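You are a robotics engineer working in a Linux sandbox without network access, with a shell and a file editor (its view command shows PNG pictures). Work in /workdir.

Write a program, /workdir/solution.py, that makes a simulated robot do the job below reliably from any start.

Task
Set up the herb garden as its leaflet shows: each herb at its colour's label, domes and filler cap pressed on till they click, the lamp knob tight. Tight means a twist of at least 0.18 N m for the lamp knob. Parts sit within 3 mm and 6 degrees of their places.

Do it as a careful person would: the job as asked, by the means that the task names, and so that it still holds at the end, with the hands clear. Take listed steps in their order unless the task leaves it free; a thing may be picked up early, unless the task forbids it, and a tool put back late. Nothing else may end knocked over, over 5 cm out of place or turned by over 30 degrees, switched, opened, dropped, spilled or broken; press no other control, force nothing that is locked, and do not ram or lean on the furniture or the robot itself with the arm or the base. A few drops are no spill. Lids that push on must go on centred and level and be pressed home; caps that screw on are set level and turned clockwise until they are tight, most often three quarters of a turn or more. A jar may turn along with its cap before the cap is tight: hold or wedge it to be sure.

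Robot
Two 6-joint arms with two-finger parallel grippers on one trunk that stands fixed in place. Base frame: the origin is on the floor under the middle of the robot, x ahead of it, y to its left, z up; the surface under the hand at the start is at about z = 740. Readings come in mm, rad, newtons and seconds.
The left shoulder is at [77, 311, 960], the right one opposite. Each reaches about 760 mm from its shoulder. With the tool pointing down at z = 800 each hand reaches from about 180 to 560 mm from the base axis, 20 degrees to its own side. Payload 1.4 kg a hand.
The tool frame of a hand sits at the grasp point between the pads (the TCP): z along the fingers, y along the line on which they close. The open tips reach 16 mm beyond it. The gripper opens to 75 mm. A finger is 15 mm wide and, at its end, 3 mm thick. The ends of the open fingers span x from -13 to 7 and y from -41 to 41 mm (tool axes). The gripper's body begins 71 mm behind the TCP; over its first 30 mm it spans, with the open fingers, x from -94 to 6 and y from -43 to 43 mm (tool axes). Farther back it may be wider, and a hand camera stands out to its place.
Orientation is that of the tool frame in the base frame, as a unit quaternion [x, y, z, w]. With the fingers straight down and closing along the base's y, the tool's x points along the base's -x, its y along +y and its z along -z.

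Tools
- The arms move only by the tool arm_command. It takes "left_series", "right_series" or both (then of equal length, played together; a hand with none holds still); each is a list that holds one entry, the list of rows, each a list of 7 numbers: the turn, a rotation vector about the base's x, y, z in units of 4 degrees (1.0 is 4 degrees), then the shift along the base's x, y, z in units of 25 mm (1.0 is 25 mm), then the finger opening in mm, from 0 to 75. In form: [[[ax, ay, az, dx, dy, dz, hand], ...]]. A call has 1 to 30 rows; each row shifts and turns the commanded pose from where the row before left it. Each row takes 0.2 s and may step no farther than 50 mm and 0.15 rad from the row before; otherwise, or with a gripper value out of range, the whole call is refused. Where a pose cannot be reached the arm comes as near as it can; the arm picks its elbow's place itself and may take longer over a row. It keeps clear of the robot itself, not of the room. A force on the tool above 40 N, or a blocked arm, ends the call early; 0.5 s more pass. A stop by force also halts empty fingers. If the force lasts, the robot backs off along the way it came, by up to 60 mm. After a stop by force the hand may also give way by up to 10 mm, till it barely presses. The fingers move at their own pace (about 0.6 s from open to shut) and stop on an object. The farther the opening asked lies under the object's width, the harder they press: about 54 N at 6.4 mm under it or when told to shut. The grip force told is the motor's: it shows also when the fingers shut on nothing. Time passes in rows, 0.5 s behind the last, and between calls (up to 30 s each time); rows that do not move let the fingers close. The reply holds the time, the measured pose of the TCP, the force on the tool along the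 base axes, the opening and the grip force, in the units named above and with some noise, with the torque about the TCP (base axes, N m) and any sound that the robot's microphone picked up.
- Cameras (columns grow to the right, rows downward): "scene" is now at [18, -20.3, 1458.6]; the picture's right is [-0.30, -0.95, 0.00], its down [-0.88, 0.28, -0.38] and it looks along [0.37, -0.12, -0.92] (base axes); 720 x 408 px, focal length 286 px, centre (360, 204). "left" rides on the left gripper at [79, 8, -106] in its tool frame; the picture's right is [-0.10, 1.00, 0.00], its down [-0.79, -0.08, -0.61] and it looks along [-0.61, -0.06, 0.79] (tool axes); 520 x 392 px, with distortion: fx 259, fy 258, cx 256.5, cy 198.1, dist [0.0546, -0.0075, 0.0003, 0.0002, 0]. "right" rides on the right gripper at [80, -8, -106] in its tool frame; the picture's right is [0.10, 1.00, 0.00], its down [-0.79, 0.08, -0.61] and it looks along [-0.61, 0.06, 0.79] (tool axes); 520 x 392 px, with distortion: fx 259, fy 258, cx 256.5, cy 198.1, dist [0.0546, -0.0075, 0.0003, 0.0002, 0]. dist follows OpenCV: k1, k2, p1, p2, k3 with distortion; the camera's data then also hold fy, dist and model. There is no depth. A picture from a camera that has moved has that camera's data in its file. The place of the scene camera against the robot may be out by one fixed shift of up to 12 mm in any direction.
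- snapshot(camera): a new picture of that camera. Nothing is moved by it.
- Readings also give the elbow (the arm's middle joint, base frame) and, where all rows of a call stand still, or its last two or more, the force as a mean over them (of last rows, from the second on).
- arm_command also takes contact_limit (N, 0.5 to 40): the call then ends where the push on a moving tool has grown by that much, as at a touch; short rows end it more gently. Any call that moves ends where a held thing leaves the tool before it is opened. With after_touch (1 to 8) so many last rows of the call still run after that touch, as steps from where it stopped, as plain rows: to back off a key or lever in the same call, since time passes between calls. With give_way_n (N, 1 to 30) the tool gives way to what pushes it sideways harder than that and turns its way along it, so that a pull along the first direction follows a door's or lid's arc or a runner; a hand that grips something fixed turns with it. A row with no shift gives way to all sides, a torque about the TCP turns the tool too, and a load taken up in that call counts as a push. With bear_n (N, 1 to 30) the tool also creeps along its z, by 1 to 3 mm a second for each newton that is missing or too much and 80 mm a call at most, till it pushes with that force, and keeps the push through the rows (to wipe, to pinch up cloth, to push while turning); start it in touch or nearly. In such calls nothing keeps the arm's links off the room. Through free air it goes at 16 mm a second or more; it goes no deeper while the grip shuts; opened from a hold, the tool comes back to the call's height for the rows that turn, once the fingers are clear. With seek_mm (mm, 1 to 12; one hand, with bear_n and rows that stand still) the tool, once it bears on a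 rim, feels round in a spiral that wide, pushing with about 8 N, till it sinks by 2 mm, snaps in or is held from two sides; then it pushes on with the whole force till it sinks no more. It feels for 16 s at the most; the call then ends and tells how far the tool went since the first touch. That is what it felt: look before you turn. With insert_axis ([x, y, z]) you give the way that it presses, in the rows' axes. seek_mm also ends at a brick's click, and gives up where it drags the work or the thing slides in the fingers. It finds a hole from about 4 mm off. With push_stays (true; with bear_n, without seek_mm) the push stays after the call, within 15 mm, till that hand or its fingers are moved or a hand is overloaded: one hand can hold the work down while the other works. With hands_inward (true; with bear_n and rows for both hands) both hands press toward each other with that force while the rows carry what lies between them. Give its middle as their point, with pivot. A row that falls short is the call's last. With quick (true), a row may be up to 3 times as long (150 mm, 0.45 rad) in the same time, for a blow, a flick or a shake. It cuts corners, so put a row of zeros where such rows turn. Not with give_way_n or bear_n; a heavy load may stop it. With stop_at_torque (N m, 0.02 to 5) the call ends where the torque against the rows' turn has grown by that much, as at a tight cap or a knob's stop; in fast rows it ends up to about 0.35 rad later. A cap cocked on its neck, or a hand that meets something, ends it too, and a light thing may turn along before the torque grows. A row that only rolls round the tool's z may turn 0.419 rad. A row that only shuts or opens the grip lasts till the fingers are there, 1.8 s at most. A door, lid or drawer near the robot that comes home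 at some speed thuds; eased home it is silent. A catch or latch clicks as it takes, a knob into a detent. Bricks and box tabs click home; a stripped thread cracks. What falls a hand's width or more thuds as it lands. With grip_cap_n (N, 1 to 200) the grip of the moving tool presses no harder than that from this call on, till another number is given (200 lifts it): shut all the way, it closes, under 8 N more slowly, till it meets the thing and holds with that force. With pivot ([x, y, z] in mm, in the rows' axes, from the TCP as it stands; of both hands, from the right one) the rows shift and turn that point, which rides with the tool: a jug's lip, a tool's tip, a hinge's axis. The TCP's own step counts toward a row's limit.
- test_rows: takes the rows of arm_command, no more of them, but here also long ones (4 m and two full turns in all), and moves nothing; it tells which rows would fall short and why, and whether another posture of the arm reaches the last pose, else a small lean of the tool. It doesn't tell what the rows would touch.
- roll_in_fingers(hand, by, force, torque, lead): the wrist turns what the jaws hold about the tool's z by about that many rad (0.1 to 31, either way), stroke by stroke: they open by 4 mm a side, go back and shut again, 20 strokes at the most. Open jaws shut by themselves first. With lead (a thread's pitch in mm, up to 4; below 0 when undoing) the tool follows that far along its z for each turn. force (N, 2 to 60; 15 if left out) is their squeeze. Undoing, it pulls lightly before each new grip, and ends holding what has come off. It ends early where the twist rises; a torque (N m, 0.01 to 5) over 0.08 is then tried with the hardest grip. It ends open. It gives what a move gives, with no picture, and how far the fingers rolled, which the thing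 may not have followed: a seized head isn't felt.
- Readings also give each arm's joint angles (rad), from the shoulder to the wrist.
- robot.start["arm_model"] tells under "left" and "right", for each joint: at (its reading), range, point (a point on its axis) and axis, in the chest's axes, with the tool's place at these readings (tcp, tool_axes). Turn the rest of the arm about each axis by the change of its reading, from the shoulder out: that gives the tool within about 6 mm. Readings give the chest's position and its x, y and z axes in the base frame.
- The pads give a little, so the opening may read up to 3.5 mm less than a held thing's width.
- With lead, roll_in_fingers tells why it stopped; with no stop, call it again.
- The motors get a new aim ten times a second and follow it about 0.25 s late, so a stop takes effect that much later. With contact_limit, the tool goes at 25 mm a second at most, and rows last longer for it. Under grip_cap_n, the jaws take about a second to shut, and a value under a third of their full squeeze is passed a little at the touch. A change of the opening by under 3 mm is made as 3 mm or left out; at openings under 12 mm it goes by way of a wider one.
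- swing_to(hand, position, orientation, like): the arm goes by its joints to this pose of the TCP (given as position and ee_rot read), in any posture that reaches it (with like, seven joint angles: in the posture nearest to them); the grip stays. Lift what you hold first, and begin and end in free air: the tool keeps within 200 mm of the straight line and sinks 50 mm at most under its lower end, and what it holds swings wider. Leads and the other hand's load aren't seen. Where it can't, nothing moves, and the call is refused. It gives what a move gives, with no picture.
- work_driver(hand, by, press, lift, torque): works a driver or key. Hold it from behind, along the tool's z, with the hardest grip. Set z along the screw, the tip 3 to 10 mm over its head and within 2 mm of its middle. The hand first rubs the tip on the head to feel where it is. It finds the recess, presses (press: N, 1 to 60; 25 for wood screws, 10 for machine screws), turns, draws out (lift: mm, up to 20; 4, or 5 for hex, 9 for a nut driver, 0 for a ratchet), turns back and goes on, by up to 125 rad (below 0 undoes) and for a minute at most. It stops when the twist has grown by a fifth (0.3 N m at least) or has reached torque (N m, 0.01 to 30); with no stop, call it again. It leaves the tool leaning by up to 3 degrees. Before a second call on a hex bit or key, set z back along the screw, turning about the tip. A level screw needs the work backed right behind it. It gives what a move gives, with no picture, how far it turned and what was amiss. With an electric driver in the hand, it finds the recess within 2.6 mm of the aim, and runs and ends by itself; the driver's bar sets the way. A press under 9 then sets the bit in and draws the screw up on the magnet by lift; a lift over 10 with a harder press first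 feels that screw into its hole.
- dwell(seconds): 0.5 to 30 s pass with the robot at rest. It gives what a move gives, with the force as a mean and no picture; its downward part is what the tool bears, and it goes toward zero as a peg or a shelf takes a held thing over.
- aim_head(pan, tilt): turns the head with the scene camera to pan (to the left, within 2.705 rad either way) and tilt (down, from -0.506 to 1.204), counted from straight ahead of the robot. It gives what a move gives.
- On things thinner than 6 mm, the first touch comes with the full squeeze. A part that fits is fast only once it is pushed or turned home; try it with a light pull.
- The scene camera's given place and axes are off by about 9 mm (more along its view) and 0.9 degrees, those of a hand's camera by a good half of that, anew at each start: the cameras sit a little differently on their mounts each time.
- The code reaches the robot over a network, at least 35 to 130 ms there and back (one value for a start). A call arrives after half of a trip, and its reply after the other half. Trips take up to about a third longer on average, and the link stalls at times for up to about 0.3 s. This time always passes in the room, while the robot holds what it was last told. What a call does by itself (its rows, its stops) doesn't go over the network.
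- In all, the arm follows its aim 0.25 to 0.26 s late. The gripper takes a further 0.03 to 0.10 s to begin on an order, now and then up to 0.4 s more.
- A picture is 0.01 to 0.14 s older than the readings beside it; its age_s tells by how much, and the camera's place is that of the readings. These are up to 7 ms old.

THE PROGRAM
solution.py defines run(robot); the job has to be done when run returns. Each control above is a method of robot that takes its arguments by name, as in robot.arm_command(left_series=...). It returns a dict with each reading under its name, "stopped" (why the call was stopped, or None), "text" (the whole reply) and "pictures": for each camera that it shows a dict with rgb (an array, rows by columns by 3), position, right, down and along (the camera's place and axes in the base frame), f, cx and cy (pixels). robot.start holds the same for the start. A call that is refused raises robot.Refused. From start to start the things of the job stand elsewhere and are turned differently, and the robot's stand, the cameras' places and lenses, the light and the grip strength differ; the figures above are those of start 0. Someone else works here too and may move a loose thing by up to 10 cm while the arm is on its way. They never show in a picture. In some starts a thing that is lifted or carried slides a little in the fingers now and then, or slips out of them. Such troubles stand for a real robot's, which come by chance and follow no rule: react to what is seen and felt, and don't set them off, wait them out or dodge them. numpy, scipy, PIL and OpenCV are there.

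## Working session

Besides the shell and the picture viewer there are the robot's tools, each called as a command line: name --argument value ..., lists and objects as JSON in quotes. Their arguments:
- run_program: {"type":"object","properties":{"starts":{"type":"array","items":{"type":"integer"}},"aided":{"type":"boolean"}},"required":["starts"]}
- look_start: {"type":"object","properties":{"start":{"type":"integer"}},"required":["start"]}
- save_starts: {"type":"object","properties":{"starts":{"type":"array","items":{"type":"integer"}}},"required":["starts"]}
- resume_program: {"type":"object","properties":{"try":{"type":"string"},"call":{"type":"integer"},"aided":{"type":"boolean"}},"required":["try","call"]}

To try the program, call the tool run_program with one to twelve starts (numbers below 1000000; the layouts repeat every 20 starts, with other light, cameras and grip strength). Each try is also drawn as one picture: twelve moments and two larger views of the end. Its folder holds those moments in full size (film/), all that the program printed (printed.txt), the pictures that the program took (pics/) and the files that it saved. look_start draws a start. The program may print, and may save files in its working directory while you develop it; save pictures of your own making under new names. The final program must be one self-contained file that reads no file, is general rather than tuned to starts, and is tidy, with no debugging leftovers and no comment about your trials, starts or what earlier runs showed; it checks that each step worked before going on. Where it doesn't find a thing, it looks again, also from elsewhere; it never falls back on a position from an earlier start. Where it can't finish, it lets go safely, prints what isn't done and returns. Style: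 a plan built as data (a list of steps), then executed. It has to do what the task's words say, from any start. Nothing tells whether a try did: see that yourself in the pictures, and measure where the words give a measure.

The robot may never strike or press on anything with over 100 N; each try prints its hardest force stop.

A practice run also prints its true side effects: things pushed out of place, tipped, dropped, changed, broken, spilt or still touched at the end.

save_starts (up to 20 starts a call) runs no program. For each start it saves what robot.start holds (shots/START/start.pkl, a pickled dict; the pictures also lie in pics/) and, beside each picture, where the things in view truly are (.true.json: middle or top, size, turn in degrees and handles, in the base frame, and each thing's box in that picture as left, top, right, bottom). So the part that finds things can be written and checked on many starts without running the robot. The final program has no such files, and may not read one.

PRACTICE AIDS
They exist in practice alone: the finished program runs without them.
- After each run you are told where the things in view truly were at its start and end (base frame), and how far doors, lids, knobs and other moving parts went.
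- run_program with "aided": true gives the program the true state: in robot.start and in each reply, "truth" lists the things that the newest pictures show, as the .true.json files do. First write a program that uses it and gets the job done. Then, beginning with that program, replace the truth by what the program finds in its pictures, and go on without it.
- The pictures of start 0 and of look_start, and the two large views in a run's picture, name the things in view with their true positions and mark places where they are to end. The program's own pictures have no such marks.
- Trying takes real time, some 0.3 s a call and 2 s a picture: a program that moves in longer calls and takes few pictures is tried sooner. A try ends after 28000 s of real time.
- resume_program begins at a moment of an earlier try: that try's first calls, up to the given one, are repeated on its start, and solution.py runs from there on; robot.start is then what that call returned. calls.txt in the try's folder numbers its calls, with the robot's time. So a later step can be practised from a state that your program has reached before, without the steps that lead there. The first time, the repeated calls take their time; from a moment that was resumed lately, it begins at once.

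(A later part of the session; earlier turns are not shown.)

```bash
cd /workdir; ls; ls src dev; wc -l src/*; cat runs/020_start0/log.txt | tail -80
```

```text
dev
pics
runs
shots
solution.py
src
start0
tab.py
dev:
__pycache__
ba.py
ba1.pkl
ba2.pkl
ba2.py
base.py
cam.py
crop.py
dims.json
ed.py
fing.pkl
geo2.py
harness.py
kin.py
kitp.py
lk.py
mont.py
survey.pkl
t1.py
t10.py
t11.py
t12.py
t13.py
t14.py
t15.py
t16.py
t17.py
t18.py
t19.py
t2.py
t20.py
t21.py
t22.py
t23.py
t24.py
t25.py
t26.py
t27.py
t28.py
t3.py
t4.py
t5.py
t6.py
t7.py
t8.py
t9.py
vis.py
x_knob.py
zm.py
zr.py

src:
__pycache__
a_geom.py
b_kit.py
c_chain.py
d_sight.py
e_arm.py
f_bench.py
g_way.py
h_skills.py
i_job.py
      0 src/__pycache__
    303 src/a_geom.py
    118 src/b_kit.py
     53 src/c_chain.py
    192 src/d_sight.py
    124 src/e_arm.py
    256 src/f_bench.py
    116 src/g_way.py
    254 src/h_skills.py
    101 src/i_job.py
   1517 total
790 1032s insert l tcp[481 -42 972] fix[5.5 -4.4 -2.9 0.7 0.5 0.4] w25.2 | lamp 0.93/271 d[1.5 -1 0.8] | knob 0.99/65 rel[87.6 -5 205.2][-0.9 -2.6 0] E:lam[4.2 -1.9 -0.1] E:kno[6.4 -2.4 -0.8]
793 1034s insert l tcp[478 -39 953] fix[-0.6 -0.1 0.6 0 -0.1 0] w25.2 | lamp 0.86/345 d[0.1 -0.1 -0] | knob 1.00/65 rel[84.1 -1.3 186.2][0 -1.1 0] E:lam[4.3 -2 -0.1] E:kno[6 -1.9 -0.8]
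796 1036s insert l tcp[477 -38 949] fix[-0.8 -0.6 -0.9 0.1 0 -0.2] w25.2 | lamp 0.85/355 d[-0.1 0.1 -0] | knob 1.00/65 rel[83.4 -0.6 182.8][0.4 -0.7 -0] E:lam[4.1 -1.9 -0.2] E:kno[5.4 -2.2 -1.2]
799 1039s insert l tcp[478 -39 950] fix[-0.6 -1.6 0.9 -0.1 -0.1 -0.1] w25.2 | lamp 0.86/354 d[0 -0.3 0] | knob 1.00/65 rel[84.3 -1.4 183.3][0.2 -0.9 -0] E:lam[4.2 -2.2 -0.1] E:kno[5.3 -1.9 -0.6]
801 1040s insert l tcp[479 -38 943] fix[-0.2 0.3 0.3 0 0 0] w25.2 | lamp 0.82/357 d[-0.2 -0.2 0] | knob 0.93/65 rel[84.8 -0.3 176.6][0.2 -1.1 -0] E:lam[4 -2.4 -0.1] E:kno[5.8 -1.8 -1.4]
803 1042s insert l tcp[479 -38 940] fix[-0.3 0.4 -0.3 0 0 0] w25.2 | lamp 0.83/357 d[-0.1 0 -0.1] | knob 0.94/65 rel[84.9 -0.5 174][-0.3 -1.5 0] E:lam[3.9 -2.4 -0.2] E:kno[4.9 -2 -1]
807 1046s seated l tcp[480 -39 963] fix[0.6 0.2 0 0.1 0.1 0] w36.1 | lamp 0.85/285 d[0.1 0.1 0.1] | knob 0.95/69 rel[85.2 -0.4 171.9][1 1.1 0] E:lam[4 -2.3 0] E:kno[5.5 -2.1 -1.1]
P  placed knob 0.95 69 [-0.8  0.2 -0.9] 2.0
== STEP 21 call 807 knob tight
810 1058s screw<<lambda> r tcp[490 -53 970] fix[6.2 -4.5 -0.9 -0.7 0.7 0.1] w42.4 | lamp 0.85/314 d[-0.1 0.3 0.2] E:lam[4 -1.9 -0.1]
812 1060s screw r tcp[485 -44 941] fix[-0.1 0.2 0.6 0.1 0.1 0.1] w42.4 | lamp 0.86/347 d[0.3 -0.4 0.5] E:lam[4.3 -2 -0.2]
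P    stroke 0 90 -30 [-1.8 -4.7 -0.2] [-6.  7.  4.] 24.4 knob [85.8 -0.  24.4] lamp [ 0.2 -2.7  1.2]
817 1076s screw r tcp[485 -44 940] fix[-1.1 2.1 -0.1 0 0 0.3] w42.4 | lamp 0.83/347 d[0.1 -0.1 0.1] E:lam[4.4 -2 -0.2]
P    stroke 1 90 -30 [-2.8 -3.   0.3] [-7. 14.  5.] 24.7 knob [85.8 -0.  24.4] lamp [ 0.4 -2.7  1.3]
822 1091s screw r tcp[486 -45 940] fix[-0.1 0.1 0.9 -0.1 -0.1 -0.2] w41.6 | lamp 0.78/351 d[-0.2 -0.5 0.1] E:lam[4.1 -1.5 -0.3]
P    stroke 2 90 -30 [-3.  -4.2  0.6] [-8.  4.  6.] 24.4 knob [85.8 -0.  24.4] lamp [ 0.5 -2.7  1.4]
826 1099s screw<<lambda> r tcp[480 -38 940] fix[-1.2 3.1 -1.8 1.3 -0.2 0.2] w42.4 | lamp 0.83/449 d[-0.3 0.2 -0.5] | knob 0.86/79 rel[83.7 -1 171.5][1 0.7 0] E:lam[3.7 -0.8 -0.1] E:kno[3.9 -0.7 -0.5]
828 1106s screw r tcp[485 -50 939] fix[0.5 -2.5 0.7 -1.3 0.1 -0] w42.4 | lamp 0.85/356 d[0.2 -1 0] E:lam[4 -1.7 -0.1]
830 1107s screw r tcp[485 -48 938] fix[0.6 -0.5 0.2 0.1 0 -0.1] w42.4 | lamp 0.83/349 d[0.1 -0.2 0.2] E:lam[4.1 -1.8 0]
P    stroke 3 90 -30 [-4.4 -4.5 -0.3] [ 15. -10.   4.] 24.7 knob [85.5 -0.3 23. ] lamp [ 1.  -3.   1.1]
835 1122s screw r tcp[485 -49 936] fix[0.9 -0.8 0.1 0.5 0.1 0] w41.6 | lamp 0.80/363 d[0.5 1.4 -0.2] E:lam[4.6 -3.4 -0.3]
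837 1123s screw r tcp[487 -49 936] fix[0.5 -1.5 -0.6 -0.1 0.1 -0.3] w41.6 | lamp 0.78/362 d[-0.1 0.2 0.2] E:lam[4.5 -3 -0.4]
P    stroke 4 90 -30 [-3.  -3.9 -0.6] [24. -9.  0.] 24.7 knob [85.5 -0.3 23. ] lamp [ 0.3 -2.7  1.2]
842 1138s screw r tcp[484 -44 938] fix[-0.8 1.5 -0.1 0.1 0.1 0.3] w41.6 | lamp 0.85/352 d[0.1 0.6 -0.1] E:lam[4.6 -2.5 -0.4]
844 1139s screw r tcp[486 -45 938] fix[-0.2 0.2 0.1 0 0 0] w41.6 | lamp 0.84/348 d[0 0 0.1] E:lam[4.6 -2.4 -0.5]
P    stroke 5 90 -30 [ 2.7 -0.4  1.1] [28.  0.  2.] 24.4 knob [85.5 -0.3 23. ] lamp [-0.  -2.4  1.2]
848 1148s screw<<lambda> r tcp[480 -32 938] fix[-0.1 1.5 -1 0.7 -0.4 -0.2] w42.4 | lamp 0.82/423 d[0 -0.6 -0.5] | knob 0.96/73 rel[84.6 0.1 169.9][0.4 0.9 0] E:lam[4.4 -3.2 -0.6] E:kno[4.9 -2.5 -1.1]
850 1154s screw r tcp[485 -47 938] fix[-0.2 -1.3 1 -0.8 0.2 0.1] w42.4 | lamp 0.83/351 d[-0.3 0.4 0.3] E:lam[4.2 -2.6 -0.5]
P    stroke 6 90 -30 [-4.9 -5.1 -0.8] [  7. -12.   6.] 24.4 knob [85.6  0.1 21.7] lamp [-0. -3.  1.]
855 1169s screw r tcp[486 -45 938] fix[-0.7 0 -0.7 -0.3 0 0.1] w42.4 | lamp 0.79/351 d[-0.2 -0.1 0.2] E:lam[4 -2.7 -0.5]
P    stroke 7 90 -30 [-0.5 -2.3  0.5] [ 5. -9.  2.] 24.7 knob [85.6  0.1 21.7] lamp [ 0.1 -2.9  1.1]
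860 1183s screw r tcp[487 -45 939] fix[0.4 -0.2 1.2 0.1 0 -0.1] w41.6 | lamp 0.84/349 d[-0.2 0 0.1] E:lam[3.9 -1.6 -0.5]
P    stroke 8 90 -30 [-3.  -3.5 -0.8] [  2. -10.   6.] 24.4 knob [85.6  0.1 21.7] lamp [ 0.  -2.7  1.3]
864 1192s screw<<lambda> r tcp[482 -34 934] fix[0.6 0.9 -1.3 1 -0.3 -0.1] w42.4 | lamp 0.80/439 d[0.5 -0.3 -0.5] | knob 0.91/79 rel[84.5 0 169.1][0.3 0.5 0] E:lam[4.2 -3.2 -0.5] E:kno[4.8 -2.5 -0.9]
866 1198s screw r tcp[484 -46 938] fix[-0.9 -0.3 0.9 -0.9 0.2 0.3] w42.4 | lamp 0.83/342 d[-0.2 0.4 0.3] E:lam[4.1 -2.7 -0.4]
P    stroke 9 90 -30 [-1.3 -1.1  1.7] [ 2. -7.  5.] 24.4 knob [85.7  0.1 20.7] lamp [-0.  -3.1  1. ]
871 1213s screw r tcp[485 -44 936] fix[-0.1 -0.3 -0.6 -0.2 0.1 -0.1] w42.4 | lamp 0.85/345 d[-0.1 0.2 0.1] E:lam[4.1 -2.4 -0.5]
P    stroke 10 90 -30 [-3.1 -4.4  0.2] [21. -8.  4.] 24.7 knob [85.7  0.1 20.7] lamp [-0.  -3.   1.1]
876 1227s screw r tcp[485 -44 935] fix[0.3 -0.1 0.8 0.3 0 0] w41.6 | lamp 0.83/355 d[0 0.6 0.1] E:lam[4.1 -2.6 -0.5]
P    stroke 11 90 -31 [-2.3 -3.9  0.5] [31. -9.  2.] 24.7 knob [85.7  0.1 20.7] lamp [-0.3 -2.8  1.2]
880 1236s screw<<lambda> r tcp[478 -30 934] fix[-0.6 2.1 -0.3 0.9 -0.3 -0.3] w41.6 | lamp 0.78/434 d[-0.4 -0.8 -0.5] | knob 0.86/75 rel[83.7 0.6 168.3][0.8 1.2 0] E:lam[3.5 -2.7 -0] E:kno[4 -2 -0.6]
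882 1242s screw r tcp[485 -47 936] fix[0 -1.9 0.2 -1.1 0.2 0.2] w41.6 | lamp 0.74/341 d[0.2 -0.1 0.4] E:lam[3.7 -2.6 0.1]
P    stroke 12 90 -30 [-6.5 -6.9 -0.1] [ 14. -13.   4.] 24.7 knob [85.5  0.3 19.6] lamp [-0.2 -3.1  1. ]
887 1257s screw r tcp[487 -45 936] fix[0.4 -0.1 0.9 -0.1 -0.1 0] w41.6 | lamp 0.81/351 d[0 -0.2 0.2] E:lam[3.7 -2.7 0.1]
P    stroke 13 90 -30 [-3.6 -3.9  0. ] [ 5. -9.  6.] 24.7 knob [85.5  0.3 19.6] lamp [-0.2 -3.   1.2]
892 1271s screw r tcp[484 -46 936] fix[-0.4 0.3 0.3 -0.1 -0.1 0.2] w41.6 | lamp 0.81/355 d[0.1 -0.2 0.2] E:lam[3.8 -1.9 0.1]
P    stroke 14 90 -30 [-5.3 -7.2  0.9] [  5. -16.   5.] 24.7 knob [85.5  0.3 19.6] lamp [-0.2 -3.   1.4]
896 1280s screw<<lambda> r tcp[480 -35 934] fix[0.2 1.2 -1 1.3 -0.1 -0.4] w41.6 | lamp 0.80/439 d[-0.2 0.5 -0.8] | knob 0.87/79 rel[83.8 0.5 167.7][0.6 0.5 0] E:lam[3.5 -2.8 0.1] E:kno[4.1 -2.1 -0.3]
898 1286s screw r tcp[484 -46 935] fix[-0.2 -1.2 0.5 -1.1 0.2 0.4] w41.6 | lamp 0.77/349 d[0.2 -0.1 0.5] E:lam[3.8 -2.7 0.1]
P    stroke 15 90 -30 [-2.8 -2.4 -0.2] [  3. -11.   6.] 24.7 knob [85.6  0.3 18.7] lamp [-0.1 -3.1  1.1]
903 1300s screw r tcp[485 -44 933] fix[0.5 -0.5 0.3 -0.1 -0.1 0] w41.6 | lamp 0.78/353 d[0 -0.1 0.2] E:lam[3.8 -1.7 0.1]
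P    stroke 16 90 -30 [-3.5 -4.5  0. ] [  6. -10.   5.] 24.7 knob [85.6  0.3 18.7] lamp [-0.1 -2.9  1.3]
908 1315s screw r tcp[485 -45 932] fix[-0.2 0.2 -0.3 0.1 -0.3 0] w41.6 | lamp 0.75/352 d[-0.6 1 -0.5] E:lam[3.5 -2 -0.7]
P    stroke 17 90 -29 [-3.7 -4.1  0.1] [19. -9. 14.] 24.7 knob [85.6  0.3 18.7] lamp [-0.2 -2.   0.8]
912 1324s screw<<lambda> r tcp[479 -32 933] fix[-1.3 2.3 -1.1 0.5 -0.7 -0.1] w41.6 | lamp 0.78/435 d[-0.5 -0.7 -0.3] | knob 0.86/78 rel[83.9 0.2 165.6][-0.1 -0.4 0] E:lam[2.1 -1.8 -1.4] E:kno[4 -1.3 -1.3]
914 1330s screw r tcp[484 -48 933] fix[0.8 -1.4 0.1 -0.5 0.8 -0] w41.6 | lamp 0.72/343 d[0.3 -0.1 0.1] E:lam[2.6 -2 -1.2]
  STOP 916 stopped in row 3 (right hand): the torque grew by the amount asked; the commanded pose is now the measured one
P the right arm stopped: stopped in row 3 (right hand): the torque grew by the amount asked; the commanded pose is now the measured one
P    stroke 18 90 77 [-1.2 -0.4 -1.6] [  7. -10.   2.] 24.7 knob [85.7 -0.  17.8] lamp [ 0.2 -1.   0.6]
918 1335s screw<<lambda> r tcp[485 -47 934] fix[1.1 -2.1 0.5 0.4 0.6 -0.1] w41.6 | lamp 0.76/379 d[0.3 0.9 -0.5] | knob 0.81/83 rel[84.3 -0.2 166][-2.1 0.8 -0] E:lam[3 -2.4 -0.7] E:kno[4.5 -2.5 -1]
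922 1341s screw r tcp[486 -46 931] fix[0.7 -0.6 -0.6 -0.1 -0.1 -0.3] w41.6 | lamp 0.77/343 d[0.1 -0.2 0.2] E:lam[3.1 -2.5 -0.7]
  STOP 924 stopped in row 3 (right hand): the torque grew by the amount asked; the commanded pose is now the measured one
P the right arm stopped: stopped in row 3 (right hand): the torque grew by the amount asked; the commanded pose is now the measured one
P    stroke 19 90 81 [-3.6 -1.  -2.4] [  6. -12.   2.] 25.2 knob [85.1 -0.4 18.5] lamp [ 0.4 -0.5  0.3]
926 1346s screw<<lambda> r tcp[486 -44 929] fix[-0.3 1.4 0.9 0.2 0 0.3] w42.1 | lamp 0.80/368 d[0.6 -0.4 0] | knob 0.77/85 rel[84.5 -0.7 165.9][-2.7 -0.1 -0] E:lam[4.7 -2.8 -0.5]
== STEP 22 call 927 garden back to the tank's place
929 1353s push_tank<<lambda> r tcp[300 -35 859] fix[-7.7 1.5 3 1 0.6 0.4] w74.9 | tank 0.81/751 d[-0.1 0.1 0.4]
932 1358s push_tank r tcp[334 -28 825] fix[-0.4 1 0.1 -0.1 -0.3 -0.4] w74.9 | tank 0.85/854 d[0.7 0.6 -0] E:tan[2.9 -0.5 0]
935 1363s push_tank r tcp[334 -26 825] fix[0.5 -0.1 0 0.1 0.1 -0.1] w74.9 | tank 0.85/852 d[0.1 0.2 -0.1] E:tan[3.1 -0.4 0]
938 1367s push_tank r tcp[330 -29 825] fix[0.1 0.3 0.1 0.1 0 0] w74.9 | tank 0.85/815 d[0.1 0.1 0] E:tan[3.1 -0.3 0]
940 1371s push_tank<<lambda> r tcp[367 -10 830] fix[4.1 4.2 -2.8 0.3 2.3 1] w74.9 | tank 0.69/919 d[-35.4 5.9 -3.4]
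P    pushed 159.95008875310853 -11.660132149964067 0.08496696250898328 [148.7  -8.9   0.    0.    0.    3.3]
942 1376s push_tank<<lambda> r tcp[369 -12 822] fix[0 0 0 0 0 -0] w74.9 | tank 0.00/0 d[0 0 0]
P    pushed 148.9542561693477 -5.5495293103498895 0.0 [108.2  -6.5   0.    0.    0.    2.5]
944 1382s push_tank<<lambda> r tcp[426 -17 838] fix[0 0 0 0 0 -0] w74.9 | tank 0.00/0 d[0 0 0] E:tan[91.9 10.3 -19]
P    pushed 108.39094930621111 -22.049933492336404 0.0 [51.2 -3.8  0.   0.   0.   1.7]
946 1388s push_tank<<lambda> r tcp[482 -5 854] fix[0 0 0 0 0 -0] w74.9 | tank 0.00/0 d[0 0 0] E:tan[129.5 3 -39]
P    pushed 51.316427859916644 -22.876222657380374 0.0 [-4.4 -1.1  0.   0.   0.   0.6]
948 1395s push_tank<<lambda> r tcp[477 -5 852] fix[0 0 0 0 0 -0] w74.9 | tank 0.00/0 d[0 0 0] E:tan[131.5 3 -36]
== STEP 23 call 949 Nonewc: src/__pycache__: Is a directory
```

```bash
cd /workdir; ls runs/020_start0 runs/020_start0/film; cat src/h_skills.py
```

```text
runs/020_start0:
calls.txt
film
film.png
log.txt
looks
pics
printed.txt
solution.py
start.pkl
state20.pkl
state21.pkl
state22.pkl
state23.pkl

runs/020_start0/film:
00_1005s.png
01_1058s.png
02_1058s.png
03_1114s.png
04_1176s.png
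05_1176s.png
06_1242s.png
07_1242s.png
08_1308s.png
09_1382s.png
10_1382s.png
11_1402s.png
from g_way import *

# ---------------------------------------------------------------- handling parts

DRAG = 3.0                                                # N that it takes to slide the empty tank
PECKS = np.array([(0, 0), (1, 0), (-1, 0), (0, 1), (0, -1), (2, 0), (-2, 0), (1, 1), (-1, -1), (1, -1), (-1, 1)]) * (1.7, 1.2)
TIGHT = 0.3                                               # N m, well over what is asked: the reading is rough


def lying(T, level):
    """The pose, flat on the table."""
    return pose((*T[:2, 3], level), about("z", yaw_of(T)))


def downward(forces):
    return np.outer(forces, [0, 0, -1, 0, 0, 0])


def apart(A, B):
    """How far two poses differ, in mm at a hand's breadth from their origins."""
    return np.linalg.norm(between(A, B) * np.repeat([1, 100], 3))


def only(bench, arm):
    """Gets the other hand out of the way."""
    for other in bench.arms:
        if other is not arm and not other.held:
            park(bench, other)


def servo(bench, arm, goal, focus, within, point=TIP, looks=3):
    """Moves and looks by turns till that point of the tool is at its place; goal() follows what is seen."""
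    for _ in range(looks):
        was = focus.pose
        arm.settle(goal(), within, point=point, tries=2)
        bench.look(arm, focus)
        if apart(was, focus.pose) > 10:
            raise Trouble(f"the {focus.name} has moved")
        miss = carry(arm.pose, point) - carry(goal(), point)
        if np.hypot(*miss[:2]) < within + 0.3 and abs(miss[2]) < 1 + within:
            break


def take(bench, thing, goal, rise, lift=24):
    """Picks a thing up in a way that suits its goal. Gives the arm, and the goal turned as suits the arm."""
    kind = thing.kind
    for _ in range(4):
        arm, tool, width, turned = choose_grasp(bench, thing, goal, rise)
        only(bench, arm)
        arm.opening, planned = width + 16, thing.pose
        over = kind.height - kind.tips + 10
        back = over * UP if over < 45 else about("z", yaw_of(tool)) @ (-45, 0, 10)
        travel(bench, arm, thing.pose @ pose(back) @ tool)
        if bench.look(arm, thing)[thing][0] < 0.35:
            raise Trouble(f"the {thing.name} is gone")
        if apart(planned, thing.pose) > 15:
            continue
        arm.settle(thing.pose @ pose(back) @ tool, 2.5, tries=2)
        servo(bench, arm, lambda: thing.pose @ tool, thing, 1.2)
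        arm.fingers(0, kind.squeeze)
        if abs(arm.width - width) > 4.5:
            raise Trouble(f"the fingers missed the {thing.name}")
        closing = unit(arm.pose[:3, 1] * (1, 1, 0))
        thing.pose = pose(closing * (closing @ (carry(arm.pose, PAD) - carry(thing.pose, (kind.hold, 0, 0))))) @ thing.pose
        bench.look(arm, thing)
        arm.held, arm.grasp = thing, inverse(arm.pose) @ thing.pose
        arm.glide(arm.line(raised(arm.pose, lift), 6))
        return arm, turned
    raise Trouble(f"the {thing.name} keeps moving")


def let_go(arm, rise):
    """Opens the fingers a little and draws them up."""
    arm.held = None
    arm.fingers(min(arm.width + 11, 75))
    arm.glide(arm.leaning(arm.line(raised(arm.pose, rise), 8)))


def put_down(bench, arm, place, depth=0):
    """Sets the held part on the mat, or into a stand of that depth."""
    part = arm.held
    travel(bench, arm, raised(place, depth + 12) @ inverse(arm.grasp))
    for height in (depth + 4, depth + 4, -1.5):
        bench.look(arm)
        arm.follow(arm.line(raised(place, height) @ inverse(arm.grasp), 4))
    part.pose = lying(part.pose, bench.level)
    let_go(arm, min(part.kind.height - part.kind.tips + 8, 30))
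    bench.look(arm, part)


def insert(bench, arm, host, seat, depth, within, push):
    """Brings the held part into its seat on the host, which it enters from so many mm above."""
    part = arm.held

    def goal(height, aside=(0, 0)):
        return pose(about("z", yaw_of(arm.pose)) @ (*aside, height)) @ host.pose @ seat @ inverse(arm.grasp)

    def height():
        return part.pose[2, 3] - (host.pose @ seat)[2, 3]

    for _ in range(3):
        was = host.pose
        travel(bench, arm, goal(depth + 12))
        if share_of(bench.look(arm, host), bench.group(host))[0] < 0.3:
            raise Trouble(f"the {host.name} is gone")
        if apart(was, host.pose) < 15:
            break
    for aside in PECKS:
        servo(bench, arm, lambda: goal(depth + 3, aside), host, within, arm.grasp[:3, 3])
        arm.follow(arm.line(goal(max(depth - 6, -1), aside), 3))
        bench.look(arm, host)
        if height() < depth - 3:
            break
        arm.glide(arm.line(goal(depth + 3, aside), 4))
    else:
        raise Trouble(f"the {part.name} does not go in")
    for load in (load for load in (0, 3, 6, 9, 13, 18, 24) if load <= push):
        if height() < 1.2:
            break
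        way = arm.line(goal(-1.5), 5)
        arm.follow(way + way[-1:], downward([0] * len(way) + [load]))
        bench.look(arm, host)
    arm.follow([raised(arm.pose, -0.5)] * 2)


def press(bench, arm, part, force):
    """Presses on a part with the shut fingertips, harder and harder, till it clicks or the force is reached."""
    turn = arm.pose[:3, :3]
    tip = min((np.array([x, 0, TIP[2]]) for x in FINGER[-1, 1:3]), key=lambda corner: (turn @ corner)[2])

    def goal(height):
        return pose(carry(part.pose, (part.kind.height + height) * UP) - turn @ tip, turn)

    arm.settle(goal(10), 3, tries=1)
    arm.fingers(0, 10)
    servo(bench, arm, lambda: goal(6), part.host, 1.2)
    arm.follow(arm.line(goal(-1), 3), rest=0)
    load = 4
    with contextlib.suppress(Stopped):
        while load < force and "snap" not in arm.heard:
            load += 4
            arm.follow([goal(-2)] * 2, downward([load - 2, load]))
            print("   pressed", load, arm.force, between(goal(0), arm.pose)[:3], "snap" in arm.heard)
        arm.follow([goal(-2)] * 3, downward(load * np.array([0.6, 0.3, 0])), rest=0)
    arm.follow(arm.leaning([goal(5), goal(15), goal(25)]))


def draw_tank(bench, goal):
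    """Draws the empty tank over the mat by its front wall."""
    tank = bench.one("tank")
    arm, _ = take(bench, tank, goal, 30, lift=2)
    tool = inverse(arm.grasp)
    for _ in range(8):
        step = between(tank.pose, goal)
        if np.hypot(*step[:2]) < 4:
            break
        way = arm.line(raised(nudged(goal, -step * [1, 1, 0, 0, 0, 1] * max(0, 1 - 70 / np.hypot(*step[:2]))), 2) @ tool, 10)
        arm.follow(way, [np.r_[DRAG * unit(step[:2]), 0, 0, 0, 0]] * len(way))
        bench.look(arm)
    arm.follow(arm.line(lying(tank.pose, bench.level) @ inverse(arm.grasp), 4))
    tank.pose = lying(tank.pose, bench.level)
    let_go(arm, 30)
    bench.look(arm, tank)
    park(bench, arm)


def push_tank(bench, goal):
    """Pushes the tank away over the mat, with the open fingertips low on its front wall."""
    tank, turn = bench.one("tank"), pointing(0, 50)
    tool = pose((-TANK[0], 0, 34) - turn @ (FINGER[-1, 2], 0, TIP[2]), turn)
    arm = min(bench.arms, key=lambda arm: abs(tank.pose[1, 3] - arm.chain.points[0, 1]))
    only(bench, arm)
    arm.opening, load = 75, DRAG
    travel(bench, arm, tank.pose @ pose((-30, 0, 0)) @ tool)
    bench.look(arm, tank)
    servo(bench, arm, lambda: tank.pose @ pose((-6, 0, 0)) @ tool, tank, 1.5)
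    for _ in range(16):
        step = between(tank.pose, goal) * [1, 1, 0, 0, 0, 1]
        left = step[:3] @ tank.pose[:3, 0]
        if left < 1.5:
            break
        aim = nudged(tank.pose, step * min(0.6 + 2 / left, 35 / left, 1))
        way = arm.line(aim @ tool, 5)
        arm.follow(way, [np.r_[load * tank.pose[:3, 0], 0, 0, 0]] * len(way))
        short = (aim @ tool - arm.pose)[:3, 3] @ tank.pose[:3, 0]
        load = np.clip(load + 0.25 * short, 0, 15)
        move(bench.group(tank), aim @ pose((-short, 0, 0)) @ inverse(tank.pose))
        bench.look(arm, tank)
        print("   pushed", left, short, load, between(tank.pose, goal) * np.repeat([1, 57.3], 3))
    arm.follow(arm.line(tank.pose @ pose((-35, 0, 0)) @ tool, 6))
    bench.look(arm, tank)
    park(bench, arm)


def screw(bench, knob):
    """Turns the knob clockwise, stroke by stroke, till two strokes in a row end at the torque."""
    lamp, yaws, tilt = knob.host, np.arange(120, -121, -6), 30

    def hold(yaw):
        axis = knob.pose @ pose(turn=about("z", -yaw_of(knob.pose)))
        return axis @ gripping(knob.kind.tips, yaw, tilt)

    arm, yaws = max(((arm, yaws[arm.reaches([hold(yaw) for yaw in yaws], 16)]) for arm in bench.arms), key=lambda pair: len(pair[1]))
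    if len(yaws) < 6:
        raise Trouble("the knob is out of reach")
    only(bench, arm)
    arm.opening, stops = 42, 0
    travel(bench, arm, raised(hold(yaws[0]), 25))
    bench.look(arm, lamp)
    for stroke in range(60):
        servo(bench, arm, lambda: hold(yaws[0]), lamp, 2, PAD, 2)
        arm.fingers(0, knob.kind.squeeze)
        if abs(arm.width - knob.kind.widths[0]) > 4.5:
            raise Trouble("the fingers missed the knob")
        try:
            arm.follow([hold(yaw) for yaw in yaws[1:]], downward(np.linspace(1.5, 0, len(yaws) - 1)), stop_at_torque=TIGHT)
            stops = 0
        except Stopped as stop:
            print(stop)
            stops += 1
        print("   stroke", stroke, yaws[0], round(yaw_of(arm.pose)), arm.force, 100 * arm.torque, arm.width, "knob", (inverse(lamp.pose) @ knob.pose)[:3, 3], "lamp", np.degrees(spin_of(lamp.pose)))
        arm.fingers(42)
        if stops or stroke % 3 == 2:
            bench.look(arm, lamp, knob)
        if stops == 2:
            return arm.glide(arm.leaning(arm.line(raised(arm.pose, 35), 8)))
        arm.glide([hold(yaw) for yaw in np.linspace(yaw_of(arm.pose), yaws[0], len(yaws) * 2 // 3)])
    raise Trouble("the knob does not get tight")


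def free_place(bench, arm):
    """The nearest place where the held part can be left, and how deep it goes in there."""
    part, relief = arm.held, Relief(bench, [arm.held])
    stands = [stand for stand in bench.named(STANDS_IN.get(part.name))
              if not any(other.kind.count and other.covers(stand) for other in bench.standing())]
    low, high = bench.extent
    places = [stand.pose[:2, 3] for stand in stands] or list(np.mgrid[low[0] + 20:high[0]:12, low[1] + 20:high[1] - 10:12].reshape(2, -1).T)
    places.sort(key=lambda place: np.linalg.norm(place - part.pose[:2, 3]))
    for place in places:
        T = pose((*place, bench.level), about("z", 180 * round(yaw_of(part.pose) / 180) if stands and part.kind.folds else yaw_of(part.pose)))
        clear = stands or relief.lift([T], part.shape.skin(8))[0] < relief.MARGINS[-1] + 1
        if clear and strain(arm, relief, [T @ inverse(arm.grasp)], arm.width + 11, 30)[0] < np.inf:
            return T, stands[0].kind.height if stands else 0
    raise Trouble(f"there is no room for the {part.name}")


def clear_hands(bench):
    """Puts down what is held, and parks the hands."""
    for arm in bench.arms:
        if arm.held and arm.width > min(arm.held.kind.widths.values()) / 2 and arm.held.name != "tank":
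            put_down(bench, arm, *free_place(bench, arm))
        if arm.opening == 0:
            let_go(arm, 15)
        park(bench, arm)
```

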